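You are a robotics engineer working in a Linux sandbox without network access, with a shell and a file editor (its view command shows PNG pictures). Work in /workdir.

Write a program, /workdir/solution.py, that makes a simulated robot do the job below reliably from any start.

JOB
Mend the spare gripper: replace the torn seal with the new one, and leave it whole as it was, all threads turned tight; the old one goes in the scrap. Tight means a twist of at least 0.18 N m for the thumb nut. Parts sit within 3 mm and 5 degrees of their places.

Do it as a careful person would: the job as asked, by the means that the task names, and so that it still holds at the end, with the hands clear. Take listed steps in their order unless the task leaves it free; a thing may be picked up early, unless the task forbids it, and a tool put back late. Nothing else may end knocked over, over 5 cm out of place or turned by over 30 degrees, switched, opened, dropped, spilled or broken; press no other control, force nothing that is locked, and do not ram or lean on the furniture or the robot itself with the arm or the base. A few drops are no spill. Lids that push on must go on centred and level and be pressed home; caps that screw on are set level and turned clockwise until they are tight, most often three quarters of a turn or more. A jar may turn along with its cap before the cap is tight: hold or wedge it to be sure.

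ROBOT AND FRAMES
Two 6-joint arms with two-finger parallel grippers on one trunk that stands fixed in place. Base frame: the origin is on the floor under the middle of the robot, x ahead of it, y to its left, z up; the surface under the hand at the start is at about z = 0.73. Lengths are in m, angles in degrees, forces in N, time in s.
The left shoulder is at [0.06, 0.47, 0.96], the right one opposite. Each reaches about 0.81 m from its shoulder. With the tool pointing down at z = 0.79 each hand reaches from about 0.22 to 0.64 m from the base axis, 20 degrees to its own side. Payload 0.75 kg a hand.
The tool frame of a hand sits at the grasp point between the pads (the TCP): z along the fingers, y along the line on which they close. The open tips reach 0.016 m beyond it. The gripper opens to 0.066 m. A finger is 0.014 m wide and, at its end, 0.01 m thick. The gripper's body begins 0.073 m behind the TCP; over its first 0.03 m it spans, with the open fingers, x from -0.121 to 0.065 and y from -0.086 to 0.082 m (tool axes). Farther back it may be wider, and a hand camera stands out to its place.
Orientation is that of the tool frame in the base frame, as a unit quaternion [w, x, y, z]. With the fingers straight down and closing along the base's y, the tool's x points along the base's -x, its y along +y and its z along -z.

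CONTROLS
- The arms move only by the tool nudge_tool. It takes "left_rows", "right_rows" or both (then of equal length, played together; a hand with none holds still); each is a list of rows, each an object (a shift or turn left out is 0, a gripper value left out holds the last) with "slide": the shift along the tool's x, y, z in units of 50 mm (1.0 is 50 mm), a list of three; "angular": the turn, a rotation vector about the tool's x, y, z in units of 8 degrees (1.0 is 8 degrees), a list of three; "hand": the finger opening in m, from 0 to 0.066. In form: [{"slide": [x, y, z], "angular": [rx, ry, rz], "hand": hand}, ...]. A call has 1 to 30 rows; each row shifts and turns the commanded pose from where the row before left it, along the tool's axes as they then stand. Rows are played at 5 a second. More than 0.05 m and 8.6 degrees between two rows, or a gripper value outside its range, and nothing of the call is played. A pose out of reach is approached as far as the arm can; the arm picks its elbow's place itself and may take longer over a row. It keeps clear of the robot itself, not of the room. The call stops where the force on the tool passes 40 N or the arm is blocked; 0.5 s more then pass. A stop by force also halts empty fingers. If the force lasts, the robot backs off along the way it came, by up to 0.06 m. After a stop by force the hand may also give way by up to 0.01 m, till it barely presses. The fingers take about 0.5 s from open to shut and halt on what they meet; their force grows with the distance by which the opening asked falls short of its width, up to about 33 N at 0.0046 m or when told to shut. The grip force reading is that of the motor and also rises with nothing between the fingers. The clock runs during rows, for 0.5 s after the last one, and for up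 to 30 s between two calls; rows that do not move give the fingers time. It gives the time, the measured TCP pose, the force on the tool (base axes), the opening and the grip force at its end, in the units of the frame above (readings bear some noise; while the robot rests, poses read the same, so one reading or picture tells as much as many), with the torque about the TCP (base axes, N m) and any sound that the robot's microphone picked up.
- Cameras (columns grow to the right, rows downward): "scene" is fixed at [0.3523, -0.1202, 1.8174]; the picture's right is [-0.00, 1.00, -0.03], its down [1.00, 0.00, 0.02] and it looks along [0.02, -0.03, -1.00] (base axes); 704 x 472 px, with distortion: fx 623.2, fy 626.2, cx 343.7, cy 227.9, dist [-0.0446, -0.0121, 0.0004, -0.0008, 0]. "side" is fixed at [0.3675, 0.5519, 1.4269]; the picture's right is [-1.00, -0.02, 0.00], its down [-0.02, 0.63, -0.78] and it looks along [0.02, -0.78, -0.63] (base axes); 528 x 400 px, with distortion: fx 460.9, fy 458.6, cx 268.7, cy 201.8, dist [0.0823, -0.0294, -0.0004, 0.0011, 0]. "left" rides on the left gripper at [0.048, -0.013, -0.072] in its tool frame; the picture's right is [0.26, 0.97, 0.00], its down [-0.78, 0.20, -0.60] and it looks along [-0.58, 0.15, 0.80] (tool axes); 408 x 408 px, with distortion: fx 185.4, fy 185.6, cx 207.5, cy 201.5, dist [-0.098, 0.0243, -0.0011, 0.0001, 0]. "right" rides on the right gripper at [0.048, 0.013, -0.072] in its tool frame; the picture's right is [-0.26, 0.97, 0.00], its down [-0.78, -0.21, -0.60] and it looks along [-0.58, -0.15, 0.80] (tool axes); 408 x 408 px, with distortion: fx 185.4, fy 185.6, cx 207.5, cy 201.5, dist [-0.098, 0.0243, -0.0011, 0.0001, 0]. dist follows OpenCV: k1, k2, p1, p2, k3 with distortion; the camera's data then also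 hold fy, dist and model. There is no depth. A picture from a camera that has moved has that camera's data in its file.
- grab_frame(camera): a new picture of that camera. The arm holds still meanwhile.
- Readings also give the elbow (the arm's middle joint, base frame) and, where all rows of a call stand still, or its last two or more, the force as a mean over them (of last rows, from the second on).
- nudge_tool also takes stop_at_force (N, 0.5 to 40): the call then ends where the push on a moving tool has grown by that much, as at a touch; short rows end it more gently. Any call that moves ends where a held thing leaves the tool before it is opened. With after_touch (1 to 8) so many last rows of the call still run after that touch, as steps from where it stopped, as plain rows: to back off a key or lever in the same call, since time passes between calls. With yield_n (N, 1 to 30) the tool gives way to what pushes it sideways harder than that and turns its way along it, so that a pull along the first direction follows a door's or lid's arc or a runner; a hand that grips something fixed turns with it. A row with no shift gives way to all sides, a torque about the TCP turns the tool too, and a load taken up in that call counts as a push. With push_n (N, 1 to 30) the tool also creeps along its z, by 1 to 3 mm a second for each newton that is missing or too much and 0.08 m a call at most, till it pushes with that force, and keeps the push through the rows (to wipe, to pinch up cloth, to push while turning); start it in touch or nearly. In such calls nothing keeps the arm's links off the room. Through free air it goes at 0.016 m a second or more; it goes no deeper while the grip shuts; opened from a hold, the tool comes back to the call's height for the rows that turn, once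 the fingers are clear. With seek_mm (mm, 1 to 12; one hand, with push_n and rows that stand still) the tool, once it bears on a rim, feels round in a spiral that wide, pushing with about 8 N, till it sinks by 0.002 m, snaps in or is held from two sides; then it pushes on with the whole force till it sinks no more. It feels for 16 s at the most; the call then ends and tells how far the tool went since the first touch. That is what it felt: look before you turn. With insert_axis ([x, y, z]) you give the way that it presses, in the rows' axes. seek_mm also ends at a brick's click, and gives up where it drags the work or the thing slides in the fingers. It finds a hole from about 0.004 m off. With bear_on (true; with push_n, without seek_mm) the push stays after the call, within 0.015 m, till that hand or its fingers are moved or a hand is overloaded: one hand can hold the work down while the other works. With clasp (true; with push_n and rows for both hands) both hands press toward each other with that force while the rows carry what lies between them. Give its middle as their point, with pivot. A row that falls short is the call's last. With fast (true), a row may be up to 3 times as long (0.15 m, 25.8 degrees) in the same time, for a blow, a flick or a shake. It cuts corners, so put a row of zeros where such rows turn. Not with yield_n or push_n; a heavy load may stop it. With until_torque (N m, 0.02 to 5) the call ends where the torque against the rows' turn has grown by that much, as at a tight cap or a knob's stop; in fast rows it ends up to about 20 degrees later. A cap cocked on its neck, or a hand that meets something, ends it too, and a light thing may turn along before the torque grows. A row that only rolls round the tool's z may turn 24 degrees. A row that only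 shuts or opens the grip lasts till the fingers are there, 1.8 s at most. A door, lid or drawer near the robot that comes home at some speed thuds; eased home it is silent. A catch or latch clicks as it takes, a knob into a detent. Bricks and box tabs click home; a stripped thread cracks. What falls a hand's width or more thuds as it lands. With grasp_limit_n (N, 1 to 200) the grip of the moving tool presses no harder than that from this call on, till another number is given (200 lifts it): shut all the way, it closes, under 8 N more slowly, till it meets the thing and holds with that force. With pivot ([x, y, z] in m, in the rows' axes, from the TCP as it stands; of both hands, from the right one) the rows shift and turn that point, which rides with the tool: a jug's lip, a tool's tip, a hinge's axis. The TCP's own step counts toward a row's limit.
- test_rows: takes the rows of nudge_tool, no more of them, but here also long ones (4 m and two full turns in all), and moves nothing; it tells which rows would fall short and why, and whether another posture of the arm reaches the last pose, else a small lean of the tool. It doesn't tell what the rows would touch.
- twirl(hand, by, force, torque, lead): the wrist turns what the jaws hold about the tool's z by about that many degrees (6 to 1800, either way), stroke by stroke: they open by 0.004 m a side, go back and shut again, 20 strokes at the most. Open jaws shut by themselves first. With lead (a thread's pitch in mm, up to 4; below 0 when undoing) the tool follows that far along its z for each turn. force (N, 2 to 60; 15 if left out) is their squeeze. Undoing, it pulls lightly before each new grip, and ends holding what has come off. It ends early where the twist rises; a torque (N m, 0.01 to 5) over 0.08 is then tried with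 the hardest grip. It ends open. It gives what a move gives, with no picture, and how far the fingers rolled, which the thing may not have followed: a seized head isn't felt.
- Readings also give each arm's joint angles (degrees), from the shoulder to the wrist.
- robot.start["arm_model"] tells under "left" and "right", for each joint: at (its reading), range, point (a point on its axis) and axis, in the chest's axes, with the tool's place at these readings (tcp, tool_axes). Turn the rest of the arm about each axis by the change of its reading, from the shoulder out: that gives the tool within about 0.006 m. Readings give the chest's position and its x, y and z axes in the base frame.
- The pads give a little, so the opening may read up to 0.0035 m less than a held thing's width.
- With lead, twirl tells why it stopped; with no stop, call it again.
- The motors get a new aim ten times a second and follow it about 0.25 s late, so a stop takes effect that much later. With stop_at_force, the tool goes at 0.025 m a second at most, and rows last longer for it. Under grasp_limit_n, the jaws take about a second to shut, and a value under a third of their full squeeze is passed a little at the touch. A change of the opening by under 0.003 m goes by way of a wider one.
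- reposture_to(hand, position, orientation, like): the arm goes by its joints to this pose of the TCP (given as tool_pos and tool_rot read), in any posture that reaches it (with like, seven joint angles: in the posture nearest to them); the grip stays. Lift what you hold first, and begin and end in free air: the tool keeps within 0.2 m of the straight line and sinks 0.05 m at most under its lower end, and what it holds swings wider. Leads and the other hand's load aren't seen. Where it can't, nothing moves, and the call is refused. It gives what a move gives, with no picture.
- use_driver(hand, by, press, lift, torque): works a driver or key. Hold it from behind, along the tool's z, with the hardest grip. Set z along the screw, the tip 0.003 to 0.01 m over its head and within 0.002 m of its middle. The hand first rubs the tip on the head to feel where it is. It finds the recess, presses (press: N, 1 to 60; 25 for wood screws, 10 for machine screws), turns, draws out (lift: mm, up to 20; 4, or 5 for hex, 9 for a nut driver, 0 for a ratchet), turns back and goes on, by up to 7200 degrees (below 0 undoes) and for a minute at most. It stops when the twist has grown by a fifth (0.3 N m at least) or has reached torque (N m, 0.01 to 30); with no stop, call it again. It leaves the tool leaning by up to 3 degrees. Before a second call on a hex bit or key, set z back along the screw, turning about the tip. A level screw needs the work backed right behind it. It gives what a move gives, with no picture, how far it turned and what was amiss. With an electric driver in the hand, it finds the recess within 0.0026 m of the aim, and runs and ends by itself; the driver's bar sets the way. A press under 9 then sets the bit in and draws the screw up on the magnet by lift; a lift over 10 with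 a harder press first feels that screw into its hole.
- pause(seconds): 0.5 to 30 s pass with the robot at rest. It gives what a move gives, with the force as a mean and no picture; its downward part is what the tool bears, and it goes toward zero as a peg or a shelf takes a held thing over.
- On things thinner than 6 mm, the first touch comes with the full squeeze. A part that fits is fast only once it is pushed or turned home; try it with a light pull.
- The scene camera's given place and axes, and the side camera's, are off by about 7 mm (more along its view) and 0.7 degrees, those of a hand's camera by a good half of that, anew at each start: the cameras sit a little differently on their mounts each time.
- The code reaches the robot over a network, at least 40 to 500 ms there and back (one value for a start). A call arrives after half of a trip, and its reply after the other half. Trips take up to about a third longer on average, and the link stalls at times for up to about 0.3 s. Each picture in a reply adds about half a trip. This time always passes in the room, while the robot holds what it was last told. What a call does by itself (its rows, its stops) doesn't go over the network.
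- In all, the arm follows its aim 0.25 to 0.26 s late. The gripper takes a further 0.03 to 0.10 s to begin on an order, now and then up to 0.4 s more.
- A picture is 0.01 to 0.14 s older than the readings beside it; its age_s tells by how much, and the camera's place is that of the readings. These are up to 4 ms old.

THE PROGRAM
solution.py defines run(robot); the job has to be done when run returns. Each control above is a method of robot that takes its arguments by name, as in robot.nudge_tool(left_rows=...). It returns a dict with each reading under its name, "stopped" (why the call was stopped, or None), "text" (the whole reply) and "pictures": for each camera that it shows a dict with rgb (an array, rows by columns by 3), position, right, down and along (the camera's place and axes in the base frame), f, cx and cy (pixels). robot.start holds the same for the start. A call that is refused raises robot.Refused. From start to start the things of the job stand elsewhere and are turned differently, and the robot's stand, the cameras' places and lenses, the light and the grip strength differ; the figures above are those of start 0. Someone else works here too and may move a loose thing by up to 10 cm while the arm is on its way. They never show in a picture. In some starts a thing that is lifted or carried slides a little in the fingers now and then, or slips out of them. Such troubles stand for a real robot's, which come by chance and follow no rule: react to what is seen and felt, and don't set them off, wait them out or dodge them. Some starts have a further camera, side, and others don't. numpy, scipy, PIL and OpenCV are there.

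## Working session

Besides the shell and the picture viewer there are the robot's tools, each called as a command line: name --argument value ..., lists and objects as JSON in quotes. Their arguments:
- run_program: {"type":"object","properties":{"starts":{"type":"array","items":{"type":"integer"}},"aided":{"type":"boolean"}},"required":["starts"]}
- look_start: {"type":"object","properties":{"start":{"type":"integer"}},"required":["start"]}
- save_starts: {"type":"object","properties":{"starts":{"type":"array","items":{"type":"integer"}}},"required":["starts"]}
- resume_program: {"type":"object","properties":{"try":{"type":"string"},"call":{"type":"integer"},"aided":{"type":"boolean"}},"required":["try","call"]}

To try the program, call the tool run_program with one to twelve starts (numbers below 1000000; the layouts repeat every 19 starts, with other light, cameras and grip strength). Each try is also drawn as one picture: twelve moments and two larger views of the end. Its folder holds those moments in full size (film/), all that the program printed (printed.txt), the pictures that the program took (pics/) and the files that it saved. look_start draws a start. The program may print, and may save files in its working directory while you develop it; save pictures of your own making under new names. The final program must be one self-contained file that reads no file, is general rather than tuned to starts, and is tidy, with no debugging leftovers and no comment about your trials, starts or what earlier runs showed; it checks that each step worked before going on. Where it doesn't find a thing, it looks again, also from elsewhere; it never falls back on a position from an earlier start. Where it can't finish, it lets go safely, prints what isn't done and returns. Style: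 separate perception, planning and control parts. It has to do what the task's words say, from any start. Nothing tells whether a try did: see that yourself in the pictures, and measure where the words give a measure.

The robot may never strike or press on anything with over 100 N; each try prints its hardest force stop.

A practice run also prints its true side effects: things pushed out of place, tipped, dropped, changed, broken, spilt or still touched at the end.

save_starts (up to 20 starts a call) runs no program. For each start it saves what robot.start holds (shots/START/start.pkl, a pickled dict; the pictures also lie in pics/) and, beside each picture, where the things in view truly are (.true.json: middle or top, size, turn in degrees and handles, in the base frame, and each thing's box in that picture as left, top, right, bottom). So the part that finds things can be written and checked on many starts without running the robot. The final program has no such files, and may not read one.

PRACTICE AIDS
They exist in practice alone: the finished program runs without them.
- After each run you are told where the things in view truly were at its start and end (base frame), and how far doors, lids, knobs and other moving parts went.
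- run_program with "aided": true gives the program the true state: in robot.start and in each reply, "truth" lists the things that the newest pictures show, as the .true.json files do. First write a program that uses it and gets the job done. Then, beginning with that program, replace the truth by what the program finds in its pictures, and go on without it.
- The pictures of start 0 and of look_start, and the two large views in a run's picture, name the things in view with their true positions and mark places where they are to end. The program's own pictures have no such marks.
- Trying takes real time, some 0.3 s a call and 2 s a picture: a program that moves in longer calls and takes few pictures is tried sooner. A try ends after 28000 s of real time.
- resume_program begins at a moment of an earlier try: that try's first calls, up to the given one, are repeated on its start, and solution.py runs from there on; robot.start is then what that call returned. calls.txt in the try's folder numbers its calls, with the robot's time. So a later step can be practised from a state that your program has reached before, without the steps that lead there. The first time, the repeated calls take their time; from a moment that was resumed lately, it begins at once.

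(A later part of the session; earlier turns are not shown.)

```bash
cd /workdir && for i in 0 1 2 3 4 5; do echo == $i; grep ">>>" runs/051_start$i/dev.txt | cut -c1-220; done; grep -n "CASE" runs/051_start5/dev.txt; tail -120 runs/051_start5/dev.txt | cut -c1-200
```

```text
== 0
 100  244 >>> CASE 0 aim 44 -75 nut [([-11.0, -34.0, 18.0], 90)] tray [([504.0, -400.0, 15.0], 0, -90.0)]
 114  283 >>> RESULT ok 39s
 137  334 >>> CASE 1 aim 44 -14 nut [([9.0, -17.0, 18.0], 90)] tray [([505.0, -401.0, 15.0], 0, -90.0)]
 150  370 >>> RESULT ok 36s
 156  386 >>> righting the thumb nut slipped out of the jaws
 167  425 >>> righting the thumb nut slipped out of the jaws
 184  464 >>> CASE 2 aim 44 77 nut [([37.0, 84.0, 14.0], 0)] tray [([505.0, -400.0, 15.0], 0, -90.0)]
 186  468 >>> trying again: there is no way to take the thumb nut
 188  477 >>> trying again: there is no way to take the thumb nut
 190  484 >>> trying again: there is no way to take the thumb nut
 192  490 >>> trying again: there is no way to take the thumb nut
 194  496 >>> trying again: there is no way to take the thumb nut
 196  504 >>> trying again: there is no way to take the thumb nut
 198  511 >>> trying again: there is no way to take the thumb nut
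 200  518 >>> trying again: there is no way to take the thumb nut
 202  524 >>> trying again: there is no way to take the thumb nut
 204  530 >>> trying again: there is no way to take the thumb nut
 206  536 >>> trying again: there is no way to take the thumb nut
 208  545 >>> trying again: there is no way to take the thumb nut
 210  551 >>> trying again: there is no way to take the thumb nut
 212  557 >>> trying again: there is no way to take the thumb nut
 213  557 >>> RESULT FAILED the thumb nut could not be brought to the table [([542.0, -311.0, 12.0], 0, 23.0), ([414.0, -193.0, 139.0], 0, -90.0)]
== 1
  23   69 >>> trying again: the finger slipped out of the jaws
 100  267 >>> CASE 0 aim 44 77 nut [([45.0, 81.0, 14.0], 0)] tray [([504.0, -400.0, 15.0], 0, -90.0)]
 102  272 >>> trying again: there is no way to take the thumb nut
 104  278 >>> trying again: there is no way to take the thumb nut
 106  285 >>> trying again: there is no way to take the thumb nut
 108  292 >>> trying again: there is no way to take the thumb nut
 110  298 >>> trying again: there is no way to take the thumb nut
 112  304 >>> trying again: there is no way to take the thumb nut
 114  311 >>> trying again: there is no way to take the thumb nut
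 116  318 >>> trying again: there is no way to take the thumb nut
 118  324 >>> trying again: there is no way to take the thumb nut
 120  331 >>> trying again: there is no way to take the thumb nut
 122  338 >>> trying again: there is no way to take the thumb nut
 124  345 >>> trying again: there is no way to take the thumb nut
 126  351 >>> trying again: there is no way to take the thumb nut
 128  358 >>> trying again: there is no way to take the thumb nut
 129  358 >>> RESULT FAILED the thumb nut could not be brought to the table [([547.0, -325.0, 12.0], 0, -109.0), ([414.0, -193.0, 139.0], 0, -90.0)]
== 2
 104  270 >>> CASE 0 aim -44 86 nut [([-3.0, 68.0, 12.0], 0)] tray [([450.0, -450.0, 15.0], 0, -88.0)]
 118  303 >>> RESULT ok 33s
 131  333 >>> CASE 1 aim -44 -80 nut [([31.0, -3.0, 12.0], 0)] tray [([450.0, -450.0, 15.0], 0, -89.0)]
 137  359 >>> trying again: the thumb nut is not where it was
 152  394 >>> RESULT ok 61s
 165  424 >>> CASE 2 aim 44 82 nut [([47.0, 72.0, 17.0], 90)] tray [([450.0, -449.0, 15.0], 0, -89.0)]
 167  429 >>> trying again: there is no way to take the thumb nut
 169  435 >>> trying again: there is no way to take the thumb nut
 171  442 >>> trying again: there is no way to take the thumb nut
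 173  448 >>> trying again: there is no way to take the thumb nut
 175  455 >>> trying again: there is no way to take the thumb nut
 177  461 >>> trying again: there is no way to take the thumb nut
 179  469 >>> trying again: there is no way to take the thumb nut
 181  477 >>> trying again: there is no way to take the thumb nut
 183  485 >>> trying again: there is no way to take the thumb nut
 185  492 >>> trying again: there is no way to take the thumb nut
 187  499 >>> trying again: there is no way to take the thumb nut
 189  508 >>> trying again: there is no way to take the thumb nut
 191  516 >>> trying again: there is no way to take the thumb nut
 193  523 >>> trying again: there is no way to take the thumb nut
 194  523 >>> RESULT FAILED the thumb nut could not be brought to the table [([493.0, -369.0, 17.0], 90, 5.0), ([364.0, -243.0, 139.0], 0, -90.0)]
== 3
 101  234 >>> CASE 0 aim 44 76 nut [([39.0, 86.0, 16.0], 90)] tray [([456.0, -449.0, 15.0], 0, -91.0)]
 103  238 >>> trying again: there is no way to take the thumb nut
 105  244 >>> trying again: there is no way to take the thumb nut
 107  249 >>> trying again: there is no way to take the thumb nut
 109  255 >>> trying again: there is no way to take the thumb nut
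 111  261 >>> trying again: there is no way to take the thumb nut
 113  267 >>> trying again: there is no way to take the thumb nut
 115  273 >>> trying again: there is no way to take the thumb nut
 117  278 >>> trying again: there is no way to take the thumb nut
 119  284 >>> trying again: there is no way to take the thumb nut
 121  290 >>> trying again: there is no way to take the thumb nut
 123  296 >>> trying again: there is no way to take the thumb nut
 125  307 >>> trying again: there is no way to take the thumb nut
 127  313 >>> trying again: there is no way to take the thumb nut
 129  318 >>> trying again: there is no way to take the thumb nut
 130  318 >>> RESULT FAILED the thumb nut could not be brought to the table [([499.0, -359.0, 16.0], 90, -46.0), ([364.0, -243.0, 139.0], 0, -90.0)]
== 4
 108  268 >>> CASE 0 aim -44 40 nut [([-41.0, 41.0, 13.0], 0)] tray [([504.0, -400.0, 15.0], 0, -90.0)]
 122  302 >>> RESULT ok 34s
 135  333 >>> CASE 1 aim 44 -75 nut [([48.0, -39.0, 17.0], 90)] tray [([504.0, -399.0, 15.0], 0, -90.0)]
 149  375 >>> RESULT ok 42s
 174  432 >>> CASE 2 aim -44 24 nut [([-41.0, 25.0, 13.0], 0)] tray [([504.0, -399.0, 15.0], 0, -90.0)]
 188  466 >>> RESULT ok 34s
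 203  499 >>> CASE 3 aim 5 -85 nut [([-12.0, -60.0, 13.0], 180)] tray [([504.0, -398.0, 15.0], 0, -90.0)]
 216  543 >>> RESULT ok 44s
 240  602 >>> CASE 4 aim -9 80 nut [([-6.0, 80.0, 13.0], 0)] tray [([504.0, -398.0, 15.0], 0, -90.0)]
 255  638 >>> RESULT ok 37s
 270  671 >>> CASE 5 aim -6 80 nut [([-4.0, 74.0, 17.0], 90)] tray [([504.0, -398.0, 15.0], 0, -90.0)]
 283  705 >>> RESULT ok 34s
== 5
 105  246 >>> CASE 0 aim 44 -86 nut [([-48.0, -41.0, 20.0], 90)] tray [([504.0, -400.0, 15.0], 0, -90.0)]
 112  268 >>> trying again: the jaws did not close well on the thumb nut
 116  280 >>> trying again: the thumb nut is not where it was
 120  301 >>> trying again: the thumb nut lies otherwise than planned
 127  329 >>> trying again: the right hand met something on its way
 134  351 >>> trying again: the thumb nut is not where it was
 138  364 >>> RESULT ok 118s
 156  417 >>> righting the jaws did not close well on the thumb nut
 161  429 >>> righting the thumb nut lies otherwise than planned
 170  455 >>> righting the thumb nut slipped out of the jaws
 176  470 >>> set-up trouble the thumb nut is not where it was
 180  474 >>> CASE 1 aim 44 -78 nut [([-269.0, 187.0, 14.0], 0)] tray [([237.0, -220.0, 105.0], 90, -51.0)]
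 186  490 >>> RESULT ok 15s
 188  503 >>> righting the thumb nut is not where it was
 202  550 >>> righting the thumb nut is not where it was
 214  582 >>> stopped: 'NoneType' object has no attribute 'arm'
77: 105  246 >>> CASE 0 aim 44 -86 nut [([-48.0, -41.0, 20.0], 90)] tray [([504.0, -400.0, 15.0], 0, -90.0)]
159: 180  474 >>> CASE 1 aim 44 -78 nut [([-269.0, 187.0, 14.0], 0)] tray [([237.0, -220.0, 105.0], 90, -51.0)]
 118  284   search p20 thumb nut (True,) (462.9 -432.9 12.6 yaw 170 tilt 90) m0.70/n43 m0.74/n43 m0.74/n43 true-bel [-6.33 -5.99  4.37] tilt 90 4.2s
 118  284  plan right  cost 1.23 from (462.9 -432.9 12.6 yaw 170 tilt 90) tool (473.2 -426.1 21.7 yaw 170 lean 18) to (296.0 -406.9 9.9 yaw 150 tilt 90) tool (308.0 -404.0 18.9 yaw 150 lean 18) 6.6s
 119  301   went right (488.1 -429.5 66.6 yaw 170 lean 18) miss [ 0.72 -0.86  0.66] F [ 0.8 -0.8 -0.5]
 120  301   search p21 scrap tray () None m0.98/n57 m0.67/n58 m0.52/n60  0.2s
 120  301   locate p21 thumb nut (458.4 -429.9 12.6 yaw 168 tilt 90) m0.89/n46 m0.63/n46 [5.0 0.0 2.2 | 0.0 -1.7 0.0] true-bel [-1.99 -8.96  4.37] tilt 90
 120  301 >>> trying again: the thumb nut lies otherwise than planned
 120  301  plan right  cost 1.16 from (458.4 -429.9 12.6 yaw 168 tilt 90) tool (460.1 -421.5 22.1 yaw 93 lean 0) to (310.0 -438.0 9.1 yaw 180 tilt 90) tool (310.0 -429.5 18.6 yaw 105 lean 0) 7.0s
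 121  313   went right (462.2 -422.5 71.0 yaw 93 lean 0) miss [ 2.11 -0.98  0.27] F [0.3 0.8 0.2]
 122  313   search p22 scrap tray () (506.4 -392.7 -1.4 yaw 0 tilt 0) m0.99/n127 m0.99/n127 m0.60/n87 true-bel [-4.43 -7.27  1.42] tilt 0 0.2s
 122  313   locate p22 thumb nut (461.4 -431.4 12.6 yaw 169 tilt 90) m0.69/n55 m0.70/n50 [-3.3 0.0 -0.9 | 0.0 0.3 0.0] true-bel [-5.03 -7.44  4.37] tilt 90
 124  317   settle True 1 miss [0.1 -0.1 -1.3 | -0.1 -0.5 0.3]
 126  325   grip 0.0 tool (461.6 -423.0 22.1 yaw 94 lean 0) part  F [ 1.2  1.5 -1.3] w 26.8
 127  329   ! stopped in row 19 (right hand): the force on the tool passed its limit at 40 N (the readings are from after the stop); the commanded pose is now the measured one None
 127  329 >>> trying again: the right hand met something on its way
 129  343   went right (276.3 -261.9 30.9 yaw -15 lean 1) miss [-4.3  -1.56 -1.63] F [-1.3  0.3 -3. ]
 131  347   let go (275.8 -255.2 9.9 yaw 60 tilt 90) F [-1.9 -2.6 10.6]
 132  349   grip 36.6 tool (283.4 -259.2 19.5 yaw -15 lean 1) part  F [-1.8 -0.3  6. ] w 36.9
 134  351   locate p23 thumb nut None m0.43/n56 m0.42/n50 expected (275.8 -255.2 10.0 yaw 60 tilt 90) true-bel [-1.76 -6.78  7.01] tilt 90
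 134  351 >>> trying again: the thumb nut is not where it was
 135  354   went right (277.0 -255.9 197.6 yaw -0 lean 0) miss [ 1.11 -0.71  0.59] F [-0.2 -0.1 -0.2]
 136  354   search p24 thumb nut (False,) None m0.64/n44 m0.64/n44 m0.66/n44  1.5s
 136  354   search p24 thumb nut (True,) None m0.69/n45 m0.69/n45 m0.64/n45  3.8s
 137  364   went right (275.9 -255.1 196.4 yaw 90 lean 0) miss [ 0.03  0.06 -0.55] F [-0.3 -1.  -0.5]
 138  364   search p25 thumb nut (False,) (276.9 -260.7 9.1 yaw 75 tilt 90) m0.76/n44 m0.75/n44 m0.56/n66 true-bel [-3.66 -3.24  7.87] tilt 90 1.5s
 138  364 >>> RESULT ok 118s
 138  364  plan right  cost 0.72 from (276.9 -260.7 9.1 yaw 75 tilt 90) tool (288.7 -263.8 19.4 yaw -15 lean 12) to (273.1 -256.0 9.1 yaw 60 tilt 90) tool (283.6 -262.1 19.4 yaw -30 lean 12) 6.7s
 139  377   went right (298.7 -268.0 65.7 yaw -15 lean 12) miss [ 0.24 -1.54 -1.29] F [ 0.6 -0.8 -1.2]
 140  377   locate p26 thumb nut (275.4 -264.2 9.1 yaw 73 tilt 90) m0.79/n49 m0.68/n47 [-3.7 0.0 -0.5 | 0.0 -1.7 0.0] true-bel [-2.11  0.45  7.87] tilt 90
 143  387   grip 0.0 tool (288.0 -267.6 20.8 yaw -16 lean 12) part  F [-0.9 -1.4 -0.8] w 26.6
 144  391   went right (290.2 -264.8 35.1 yaw -28 lean 11) miss [ 5.86 -2.23  0.33] F [ 8.3  0.5 -0.8]
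 146  395   let go (271.8 -256.0 8.7 yaw 60 tilt 90) F [-2.6  0.5  2.1]
 147  396   grip 34.5 tool (283.2 -262.5 20.5 yaw -30 lean 12) part  F [-0.1 -1.   0.9] w 34.8
 149  399   locate p27 thumb nut (271.1 -260.2 9.1 yaw 61 tilt 90) m0.71/n49 m0.50/n48 [-4.0 0.4 1.5 | 0.0 0.8 0.0] true-bel [-3.04 -1.88  6.87] tilt 90
 149  399  plan right  cost 0.36 from (271.1 -260.2 9.1 yaw 61 tilt 90) tool (285.0 -268.1 17.7 yaw -29 lean 35) to (290.0 -197.7 -1.0 yaw -0 tilt 17) tool (290.0 -194.1 16.9 yaw -90 lean 38) 0.8s
 150  404   went right (310.2 -281.7 58.1 yaw -29 lean 35) miss [0.71 0.14 0.28] F [2.9 0.9 0. ]
 151  404   locate p28 thumb nut (267.7 -258.3 9.1 yaw 60 tilt 90) m0.67/n51 m0.66/n53 [0.0 0.0 -3.9 | 0.0 -0.3 0.0] true-bel [ 0.35 -3.77  6.87] tilt 90
 155  411   settle False 2 miss [1.5 1.0 2.4 | 0.9 0.0 -0.8]
 156  417   grip 0.0 tool (282.9 -265.2 20.4 yaw -30 lean 35) part  F [0.6 0.3 6.1] w 27.6
 156  417 >>> righting the jaws did not close well on the thumb nut
 158  420 CHECKPOINT 12
 158  420 BRING thumb nut table
 158  420  plan right  cost 0.40 from (267.7 -258.3 9.1 yaw 60 tilt 90) tool (281.6 -266.2 17.7 yaw 150 lean 35) to (290.0 -197.3 -0.6 yaw -0 tilt 20) tool (290.0 -194.7 17.4 yaw 90 lean 35) 0.8s
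 160  429   went right (307.1 -280.2 57.6 yaw 150 lean 35) miss [ 1.13 -0.06 -0.17] F [ 0.5 -0.1  0.3]
 161  429   search p29 scrap tray () None   0.0s
 161  429   locate p29 thumb nut (257.2 -258.1 9.1 yaw 60 tilt 90) m0.89/n54 m0.53/n74 [-5.1 0.0 -9.2 | 0.0 -0.7 0.0] true-bel [ 5.89 -9.81  6.87] tilt 90
 161  429 >>> righting the thumb nut lies otherwise than planned
 161  429 CHECKPOINT 12
 161  429 BRING thumb nut table
 161  429  plan right  cost 0.49 from (257.2 -258.1 9.1 yaw 60 tilt 90) tool (271.0 -266.2 17.7 yaw 150 lean 35) to (290.0 -197.3 -0.6 yaw -0 tilt 20) tool (290.0 -194.7 17.4 yaw 90 lean 35) 1.5s
 162  433   went right (297.3 -280.1 58.3 yaw 150 lean 35) miss [2.04 0.33 0.53] F [-1.8  0.4 -0.7]
 163  433   search p30 scrap tray () None   0.0s
 163  433   locate p30 thumb nut (257.9 -258.3 9.1 yaw 60 tilt 90) m0.87/n54 m0.53/n74 [0.2 0.0 0.6 | 0.0 -0.0 0.0] true-bel [ 5.23 -9.69  6.87] tilt 90
 167  440   settle False 2 miss [1.0 0.4 2.7 | 1.2 1.0 -0.8]
 168  446   grip 0.0 tool (272.8 -265.6 20.5 yaw 149 lean 36) part  F [2.1 0.2 3.5] w 26.9
 169  452   went right (297.2 -184.8 49.5 yaw 90 lean 34) miss [ 7.22  7.47 16.79] F [ 2.9  4.3 21.9]
 170  455 >>> righting the thumb nut slipped out of the jaws
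 172  459 CHECKPOINT 12
 172  459 BRING thumb nut table
 173  464   went right (292.8 -195.0 190.0 yaw -0 lean 1) miss [-0.57 -1.9  -6.93] F [ 2.1  0.3 -0.2]
 174  464   search p31 thumb nut (False,) (243.5 -203.0 -3.0 yaw 0 tilt 0) m1.00/n45 m0.69/n65 m0.69/n65 true-bel [ 0.51 -1.03 11.02] tilt 9 2.3s
 175  470   went right (307.7 -227.1 62.7 yaw -15 lean 24) miss [ 38.4  -17.24   5.36] F [24.1 -5.5  1.8]
 176  470   locate p32 thumb nut None m0.57/n74 m0.06/n49 expected (243.5 -203.0 -3.0 yaw 0 tilt 0) true-bel [-11.49  -3.03   7.02] tilt 3
 176  470 >>> set-up trouble the thumb nut is not where it was
 180  474 >>> CASE 1 aim 44 -78 nut [([-269.0, 187.0, 14.0], 0)] tray [([237.0, -220.0, 105.0], 90, -51.0)]
 180  474 CHECKPOINT 12
 180  474 BRING thumb nut table
 181  479   went right (242.1 -202.3 192.4 yaw -0 lean 1) miss [-1.36  0.69 -4.6 ] F [ 0.8  1.6 -0.5]
 182  479   search p35 thumb nut (False,) None   0.4s
 182  479   search p35 thumb nut (True,) None   0.6s
 183  484   went right (243.4 -204.0 197.5 yaw 90 lean 0) miss [-0.07 -0.99  0.5 ] F [ 0.4  0.3 -1.3]
 184  484   search p36 thumb nut (False,) None   0.5s
 184  484   search p36 thumb nut (True,) None   0.7s
 185  490   went right (413.7 -123.4 267.8 yaw -0 lean 0) miss [-1.19 -0.24  0.82] F [-4.6 -4.2 -2.7]
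 186  490   search p37 thumb nut (False,) (448.5 -257.8 9.1 yaw -179 tilt 90) m0.86/n18 m0.79/n20 m0.78/n21 true-bel [-34.39  56.82 129.87] tilt 0 0.9s
 186  490 >>> RESULT ok 15s
 186  490  plan right  cost 0.96 from (448.5 -257.8 9.1 yaw -179 tilt 90) tool (448.4 -252.2 18.9 yaw -89 lean 24) to (300.0 -388.0 9.1 yaw 180 tilt 90) tool (300.0 -382.4 18.9 yaw -90 lean 24) 7.2s
 187  503   went right (446.3 -272.6 61.4 yaw -90 lean 24) miss [-2.31 -0.56 -2.12] F [-0.9 -0.5 -1.8]
 188  503   search p38 scrap tray () None   0.0s
 188  503   locate p38 thumb nut None m0.00/n39 m0.00/n47 expected (448.5 -257.8 9.1 yaw -179 tilt 90) true-bel [-34.39  56.82 129.87] tilt 0
 188  503 >>> righting the thumb nut is not where it was
 188  503 CHECKPOINT 12
 188  503 BRING thumb nut table
 189  507   went right (448.2 -256.4 198.4 yaw -0 lean 0) miss [-0.24  1.42  1.41] F [-0.1 -0.4 -0.2]
 190  507   search p39 scrap tray () None   0.0s
 190  507   search p39 thumb nut (True,) None m0.59/n23 m0.68/n21 m0.74/n16  2.5s
 191  514   went right (448.5 -258.8 194.1 yaw 90 lean 1) miss [-0.01 -0.98 -2.88] F [-1.4 -0.3 -2. ]
 192  514   search p40 scrap tray () None   0.0s
 192  514   search p40 thumb nut (True,) None m0.84/n11 m0.26/n14 m0.14/n36  1.2s
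 193  520   went right (414.8 -123.3 269.6 yaw 0 lean 0) miss [-0.06 -0.13  2.59] F [-4.7 -3.8 -2.8]
 194  520   search p41 thumb nut (True,) None m0.91/n18 m0.89/n19 m0.75/n22  1.4s
 195  526   went right (448.5 -256.7 195.7 yaw -90 lean 0) miss [ 0.05  1.14 -1.29] F [ 0.   0.1 -1.2]
 196  526   search p42 scrap tray () None   0.0s
 196  526   search p42 thumb nut (True,) None m0.23/n51  1.1s
 197  532   went right (339.8 -257.3 198.1 yaw -0 lean 0) miss [1.31 0.52 1.16] F [2.8 1.3 0.4]
 198  532   search p43 thumb nut (True,) None m0.00/n4  1.3s
 199  536   went right (500.1 -163.8 199.2 yaw -0 lean 0) miss [-3.34 -1.24  2.26] F [-6.4 -4.4 -1.6]
 200  536   search p44 thumb nut (True,) (386.5 -247.7 9.1 yaw -165 tilt 90) m0.77/n27 m0.72/n27 m0.80/n24 true-bel [ 29.5   47.   129.87] tilt 0 2.6s
 200  536  plan right  cost 0.84 from (386.5 -247.7 9.1 yaw -165 tilt 90) tool (385.7 -244.7 17.1 yaw 105 lean 41) to (290.0 -218.0 9.9 yaw 180 tilt 93) tool (290.0 -214.5 17.7 yaw 90 lean 38) 6.6s
 201  550   went right (396.6 -276.3 50.0 yaw 104 lean 41) miss [ 2.8  -0.71 -3.7 ] F [ 0.5  1.1 -1.4]
 202  550   search p45 scrap tray () None   0.0s
 202  550   locate p45 thumb nut None m0.04/n74 expected (386.5 -247.7 9.1 yaw -165 tilt 90) true-bel [ 29.5   47.   129.87] tilt 0
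 202  550 >>> righting the thumb nut is not where it was
 202  550 CHECKPOINT 12
 202  550 BRING thumb nut table
 203  556   went right (415.7 -124.1 269.3 yaw 0 lean 0) miss [ 0.84 -0.92  2.32] F [ 0.2  0.1 -0.5]
 204  556   search p46 thumb nut (True,) None m0.23/n48 m0.00/n5  1.0s
 205  562   went right (385.6 -247.2 195.7 yaw -90 lean 0) miss [-0.9   0.53 -1.25] F [2.7 1.9 0.9]
 206  562   search p47 thumb nut (True,) None m0.15/n33  1.1s
 207  567   went right (275.3 -248.4 197.7 yaw -0 lean 0) miss [-1.24 -0.67  0.68] F [-0.4 -1.3 -2.2]
 208  567   search p48 thumb nut (True,) None   0.8s
 209  571   went right (441.2 -152.3 196.7 yaw 0 lean 0) miss [-0.35  0.14 -0.26] F [-4.1 -3.4 -1.5]
 210  571   search p49 thumb nut (True,) None m0.76/n17 m0.75/n16 m0.75/n16  2.9s
 211  577   went right (444.0 -342.9 196.7 yaw -0 lean 0) miss [ 2.43  0.12 -0.33] F [3.1 0.8 0.2]
 212  577   search p50 scrap tray () None   0.0s
 212  577   search p50 thumb nut (True,) None   1.0s
 213  582   went right (330.5 -154.7 195.6 yaw 0 lean 0) miss [-1.02 -2.27 -1.41] F [ 0.3 -0.6 -1.4]
 214  582   search p51 thumb nut (True,) (232.1 -198.3 -3.0 yaw 0 tilt 0) m1.00/n46 m1.00/n46 m1.00/n46 true-bel [ 0.89 -0.7   6.02] tilt 0 6.0s
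 214  582 >>> stopped: 'NoneType' object has no attribute 'arm'
 215  592   went right (299.1 -351.5 319.5 yaw 0 lean 0) miss [-0.88  1.05 -0.5 ] F [2.  1.4 0.3]
 215  592 END 51 pictures
```

View /workdir/runs/051_start5/film.png

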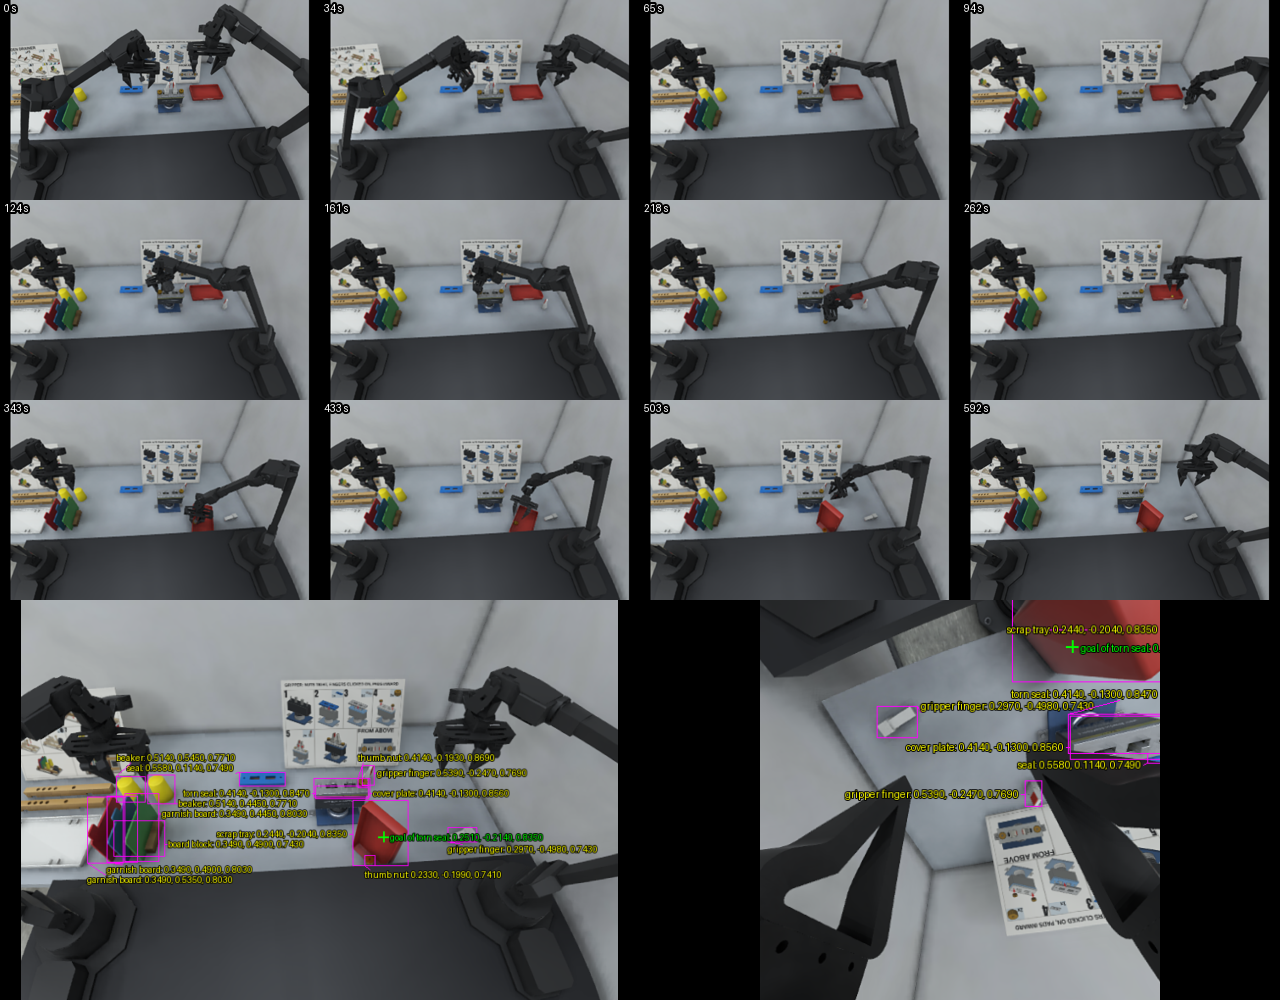

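```bash
cd /workdir && sed -n 70,102p runs/051_start5/dev.txt | cut -c1-220; cat t60.py; grep -n "TRAY" src/c_models.py; grep -n "NUT" src/c_models.py; ls runs/051_start5/pics | head -60
```

```text
  93  222   went right (298.2 -245.5 53.9 yaw -74 lean 35) miss [ 0.44 -1.82 -0.46] F [ 1.4  1.3 -0.4]
  94  222   locate p14 thumb nut (289.6 -211.5 -3.0 yaw 0 tilt 0) m1.00/n50 m0.65/n69 [0.4 0.1 0.0 | 0.0 0.0 -0.0] true-bel [-0.59 -2.51  3.02] tilt 0
  97  228   grip 0.0 tool (291.3 -218.8 16.2 yaw -75 lean 35) part  F [-0.8 -0.5 -0.2] w 24.5
  98  234   went right (550.4 -468.5 54.2 yaw -95 lean 38) miss [-1.73 -1.25  1.03] F [-5.5 -1.4 -0.3]
 100  237   settle True 2 miss [1.0 0.1 0.5 | 0.7 -0.0 0.3]
 101  238   grip 34.0 tool (553.1 -467.6 54.1 yaw -94 lean 37) part  F [ 2.9  0.8 -1. ] w 33.6
 103  246   went right (299.9 -353.0 318.9 yaw 0 lean 0) miss [-0.06 -0.46 -1.14] F [-1.2 -0.9 -1.2]
 105  246 >>> CASE 0 aim 44 -86 nut [([-48.0, -41.0, 20.0], 90)] tray [([504.0, -400.0, 15.0], 0, -90.0)]
 105  246 CHECKPOINT 12
 105  246 BRING thumb nut table
 106  250   went right (551.1 -468.5 197.1 yaw -0 lean 0) miss [-1.04 -1.17  0.09] F [ 0.1 -0.3 -1. ]
 107  250   search p17 scrap tray () (507.7 -393.1 -2.0 yaw 1 tilt 0) m0.96/n113 m0.96/n113 m0.64/n76 true-bel [-3.67 -6.94  2.01] tilt 0 0.2s
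 107  250   search p17 thumb nut (False,) (461.5 -433.0 12.6 yaw 152 tilt 90) m0.89/n48 m0.85/n48 m0.88/n48 true-bel [-5.24 -6.1   4.37] tilt 90 1.7s
 107  250  plan right  cost 1.28 from (461.5 -433.0 12.6 yaw 152 tilt 90) tool (474.4 -425.1 21.7 yaw 2 lean 18) to (276.0 -406.9 9.1 yaw 150 tilt 90) tool (289.2 -399.6 18.2 yaw -0 lean 18) 6.7s
 108  262   went right (490.1 -425.7 67.0 yaw 2 lean 18) miss [ 1.02 -1.09  0.26] F [ 0.1 -0.2 -0.8]
 109  262   search p18 scrap tray () (508.0 -393.4 -2.1 yaw 1 tilt 0) m0.98/n83 m0.72/n79 m0.47/n74 true-bel [-3.96 -6.57  2.13] tilt 0 0.2s
 109  262   locate p18 thumb nut (461.6 -433.8 12.6 yaw 154 tilt 90) m0.84/n45 m0.73/n45 [-0.5 0.0 -0.7 | 0.0 1.6 0.0] true-bel [-5.18 -5.35  4.37] tilt 90
 112  268   grip 0.0 tool (475.6 -424.6 21.6 yaw 4 lean 18) part  F [ 3.9  0.9 -0.1] w 15.8
 112  268 >>> trying again: the jaws did not close well on the thumb nut
 114  272  plan right  cost 1.43 from (461.6 -433.8 12.6 yaw 154 tilt 90) tool (474.3 -425.6 21.7 yaw 4 lean 18) to (310.0 -438.0 9.9 yaw 180 tilt 90) tool (317.7 -425.0 19.0 yaw 30 lean 18) 6.6s
 115  280   went right (489.3 -424.7 68.6 yaw 4 lean 18) miss [0.35 0.05 1.82] F [ 2.2 -0.9 -0.4]
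 116  280   search p19 scrap tray () (505.5 -393.1 -1.9 yaw 0 tilt 0) m0.98/n84 m0.40/n81 m0.24/n83 true-bel [-3.51 -6.89  1.88] tilt 0 0.2s
 116  280   locate p19 thumb nut None m0.50/n50 m0.47/n47 expected (461.6 -433.8 12.6 yaw 154 tilt 90) true-bel [-7.18 -4.35  4.37] tilt 90
 116  280 >>> trying again: the thumb nut is not where it was
 117  284   went right (461.0 -432.2 197.3 yaw 0 lean 0) miss [-0.64  1.62  0.34] F [-2.  -0.2 -0.8]
 118  284   search p20 scrap tray () (507.6 -393.2 -3.6 yaw 1 tilt 0) m1.00/n138 m1.00/n137 m0.38/n152 true-bel [-5.61 -6.84  3.59] tilt 0 0.2s
 118  284   search p20 thumb nut (True,) (462.9 -432.9 12.6 yaw 170 tilt 90) m0.70/n43 m0.74/n43 m0.74/n43 true-bel [-6.33 -5.99  4.37] tilt 90 4.2s
 118  284  plan right  cost 1.23 from (462.9 -432.9 12.6 yaw 170 tilt 90) tool (473.2 -426.1 21.7 yaw 170 lean 18) to (296.0 -406.9 9.9 yaw 150 tilt 90) tool (308.0 -404.0 18.9 yaw 150 lean 18) 6.6s
 119  301   went right (488.1 -429.5 66.6 yaw 170 lean 18) miss [ 0.72 -0.86  0.66] F [ 0.8 -0.8 -0.5]
 120  301   search p21 scrap tray () None m0.98/n57 m0.67/n58 m0.52/n60  0.2s
 120  301   locate p21 thumb nut (458.4 -429.9 12.6 yaw 168 tilt 90) m0.89/n46 m0.63/n46 [5.0 0.0 2.2 | 0.0 -1.7 0.0] true-bel [-1.99 -8.96  4.37] tilt 90
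 120  301 >>> trying again: the thumb nut lies otherwise than planned
 120  301  plan right  cost 1.16 from (458.4 -429.9 12.6 yaw 168 tilt 90) tool (460.1 -421.5 22.1 yaw 93 lean 0) to (310.0 -438.0 9.1 yaw 180 tilt 90) tool (310.0 -429.5 18.6 yaw 105 lean 0) 7.0s
from dev import *
import time
class R: pass
job=load('/workdir/runs/049_start156/ck_11.pkl',R())[1]
b=job.bench;arm=job.arms[0];eyes=job.hands.eyes
nut=b.nuts[1];Thing.found_again=False
def view(n,width):
    p='/workdir/runs/048_start156/pics/%03d_right'%n
    d=json.load(open(p+'.json')); d['rgb']=cv2.imread(p+'.png')[:,:,::-1]
    arm.reply=dict(arm.reply);arm.reply['right_gripper_width']=width
    return View(arm,d)
if __name__=='__main__':
    b.lose(nut,np.array([.4,-.25,.73]))
    for n in (167,172,174,177,179,181,191,194,196,198,201,213,220,222,229,231,238,242,245):
        v=view(n,.066);eyes.sight_tray(v)
        T=eyes.search(v,nut,np.array([.45,-.34,.73]),.12)
        print(n,fp(b.where(b.tray)),'nut',fp(T), None if T is None else (apply(T,NUT.middle)*1e3,T[:3,2]))
        if T is not None and n>185:
            b.note(nut,T);t=time.time();p=plan_move(b,job.arms,nut,'table');print('   plan',p and (ft(p.tool),p.cost),'%.1f'%(time.time()-t));b.lose(nut,np.array([.4,-.25,.73]))
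16:BLOCK_HIGH, TRAY_FLOOR = 14 * MM, 3.5 * MM
156:TRAY = Kind(tray_shape(), is_red, lattice(mm(-50, -25, 0, 25, 50), mm(*range(-90, 91, 30)), [TRAY_FLOOR]), 2,
159:TRAY_BOTTOM = box(60 * MM, 105 * MM, 0, TRAY_FLOOR)
13:NUT_RADIUS, NUT_HIGH, NUT_NECK, NUT_COLLAR, NUT_TRAVEL = 12.15 * MM, 16 * MM, 7 * MM, 4 * MM, 6.2 * MM
14:NUT_THREAD = 6.2 * 2 * np.pi
48:    for height, up in ((NUT_HIGH, 1), (NUT_COLLAR, -1)):
49:        shape.circle((0, 0, height), NUT_RADIUS, up, look=YELLOW, outline_only=True)
50:    for height, up, bore in ((NUT_HIGH, 1, 3.1 * MM), (0, -1, 3.5 * MM)):
54:        shape.line(NUT_RADIUS * ridge + (0, 0, NUT_COLLAR), NUT_RADIUS * ridge + (0, 0, NUT_HIGH), before, after,
56:    shape.circle((0, 0, 0), NUT_NECK, -1, count=20)
57:    shape.cylinder((0, 0), NUT_RADIUS, NUT_COLLAR, NUT_HIGH)
58:    shape.cylinder((0, 0), NUT_NECK, 0, NUT_COLLAR)
150:NUT = Kind(nut_shape(), is_brass, lattice(mm(-6, 6), mm(-6, 6), mm(7, 13)), 24, falls=[(90, 0), (180, 0)],
152:NUT_REVERSED = shift(z=NUT_HIGH + NUT_COLLAR) @ FLIP
000_left.json
000_left.png
000_right.json
000_right.png
000_scene.json
000_scene.png
000_side.json
000_side.png
002_right.json
002_right.png
005_left.json
005_left.png
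007_right.json
007_right.png
010_right.json
010_right.png
013_right.json
013_right.png
017_left.json
017_left.png
019_left.json
019_left.png
023_right.json
023_right.png
038_right.json
038_right.png
041_right.json
041_right.png
054_right.json
054_right.png
057_right.json
057_right.png
117_right.json
117_right.png
119_right.json
119_right.png
130_scene.json
130_scene.png
131_scene.json
131_scene.png
133_right.json
133_right.png
136_right.json
136_right.png
144_right.json
144_right.png
146_right.json
146_right.png
149_right.json
149_right.png
151_right.json
151_right.png
165_right.json
165_right.png
167_right.json
167_right.png
170_right.json
170_right.png
172_right.json
172_right.png
```

```bash
cd /workdir && sed -n 1,20p src/c_models.py && sed -n 95,161p src/c_models.py
```

```text
# ----------------------------------------------------------------------------
# Perception: what the things look like
# ----------------------------------------------------------------------------
# Every thing has its frame in the middle of its underside, with its length along y.

BODY_TOP, SEAL_THICK, PLATE_THICK = 112 * MM, 10 * MM, 9 * MM
PLATE_TOP = BODY_TOP + SEAL_THICK + PLATE_THICK
BODY_UNDER = 52.7 * MM
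STUD_Y, STUD_RADIUS, STUD_TOP = 63 * MM, 2.9 * MM, 142.5 * MM
POST_Y, POST_HALF, POST_TOP, SLOT_Y = 24 * MM, 5.9 * MM, 148.8 * MM, 26.95 * MM
NUT_RADIUS, NUT_HIGH, NUT_NECK, NUT_COLLAR, NUT_TRAVEL = 12.15 * MM, 16 * MM, 7 * MM, 4 * MM, 6.2 * MM
NUT_THREAD = 6.2 * 2 * np.pi
FINGER_Y, FINGER_SOCKET, FINGER_HIGH = 24.4 * MM, 26.2 * MM, 78.5 * MM
BLOCK_HIGH, TRAY_FLOOR = 14 * MM, 3.5 * MM
TABLE = 0.73
TIP_REACH = 16 * MM
OPEN = 0.066



def is_blue(lab):
    return lab[..., 2] < -26


def is_olive(lab):
    return (lab[..., 2] > 11) & (lab[..., 1] < 0)


def is_brass(lab):
    """Brass, also where a highlight bleaches it."""
    return ((lab[..., 2] > 15) & (np.abs(lab[..., 1] - 4) < 14)) | ((lab[..., 0] > 92) & (lab[..., 2] > 3))


def is_red(lab):
    return lab[..., 1] > 22


def is_pale(lab):
    return (np.hypot(lab[..., 1], lab[..., 2]) < 15) & (lab[..., 0] > 22)


class Kind:
    """A sort of thing: its shape, the colour that a share of some points on it shows, its symmetry and the ways in
    which it can lie."""

    def __init__(self, shape, colour, skin, symmetry, share=0.5, falls=(), leans=(), body=None):
        self.shape, self.colour, self.skin, self.symmetry, self.share = shape, colour, skin, symmetry, share
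        self.body = body or shape.corners
        self.hull = np.concatenate(self.body)
        self.middle = (self.hull.min(0) + self.hull.max(0)) / 2
        self.radius = np.linalg.norm((self.hull - self.middle)[:, :2], axis=1).max()
        self.slab = self.radius > 0.05
        self.alike = [turn(z=2 * np.pi * k / symmetry) for k in range(symmetry)]
        self.rests = [self.resting(angles) for angles in [(0, 0), *falls]]
        self.leans = [self.resting(angles) for angles in leans]

    def resting(self, angles):
        """The pose that is turned so about x and y, has its middle over the origin and touches the ground."""
        T = turn(*np.array(angles) * DEG)
        return shift(*-apply(T, self.middle)[:2], -apply(T, self.hull)[:, 2].min()) @ T

    def turned(self, rest):
        """The rest at each turn about the upright that looks different, in steps fine enough for a sweep."""
        period = 2 * np.pi / (self.symmetry if abs(rest[2, 2]) > 0.999 else 1)
        stride = min(15 * DEG, 9 * MM / np.linalg.norm(apply(rest, self.hull)[:, :2], axis=1).max())
        return [turn(z=yaw) @ rest for yaw in np.arange(-period / 2, period / 2, stride)]


SLAB_LEANS = [(14, 0), (28, 0), (45, 0), (62, 0), (0, 25), (0, 50), (0, 75), (12, 25), (12, -25)]
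SLAB_SKIN = lattice(mm(-18, 18), mm(-66, -44, -22, 0, 22, 44, 66), [PLATE_THICK])
PLATE = Kind(slab_shape(mm(27.8, 77.7), PLATE_THICK, ANY, DARK), is_pale, SLAB_SKIN, 2, leans=SLAB_LEANS)
NEW_SEAL = Kind(slab_shape(mm(27, 77), SEAL_THICK, BLUE, YELLOW), is_blue, SLAB_SKIN, 2, leans=SLAB_LEANS)
TORN_SEAL = Kind(slab_shape(mm(27, 77), SEAL_THICK, YELLOW, ANY), is_olive, SLAB_SKIN, 2, leans=SLAB_LEANS)
NUT = Kind(nut_shape(), is_brass, lattice(mm(-6, 6), mm(-6, 6), mm(7, 13)), 24, falls=[(90, 0), (180, 0)],
           leans=[(155, 0), (25, 0)])
NUT_REVERSED = shift(z=NUT_HIGH + NUT_COLLAR) @ FLIP
FINGER_SKIN = np.r_[lattice(mm(-10, 10), mm(-8, 0, 8), mm(7, 19)), lattice(mm(-6, 0, 6), mm(-9, -6), mm(77))]
FINGER = Kind(finger_shape(), is_pale, FINGER_SKIN, 1, share=0.15,
              falls=[(0, 90), (0, -90), (87, 0), (-107, 0)], leans=[(25, 0), (-25, 0), (0, 25), (0, -25)])
TRAY = Kind(tray_shape(), is_red, lattice(mm(-50, -25, 0, 25, 50), mm(*range(-90, 91, 30)), [TRAY_FLOOR]), 2,
            body=[box(1.5 * MM, 105 * MM, 0, 30 * MM, mm(x, 0)) for x in (-58.5, 58.5)] +
                 [box(60 * MM, 1.5 * MM, 0, 30 * MM, mm(0, y)) for y in (-103.5, 103.5)])
TRAY_BOTTOM = box(60 * MM, 105 * MM, 0, TRAY_FLOOR)
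BLOCK = [box(17 * MM, 60 * MM, 0, BLOCK_HIGH)]
STAND = stand_shape()
```

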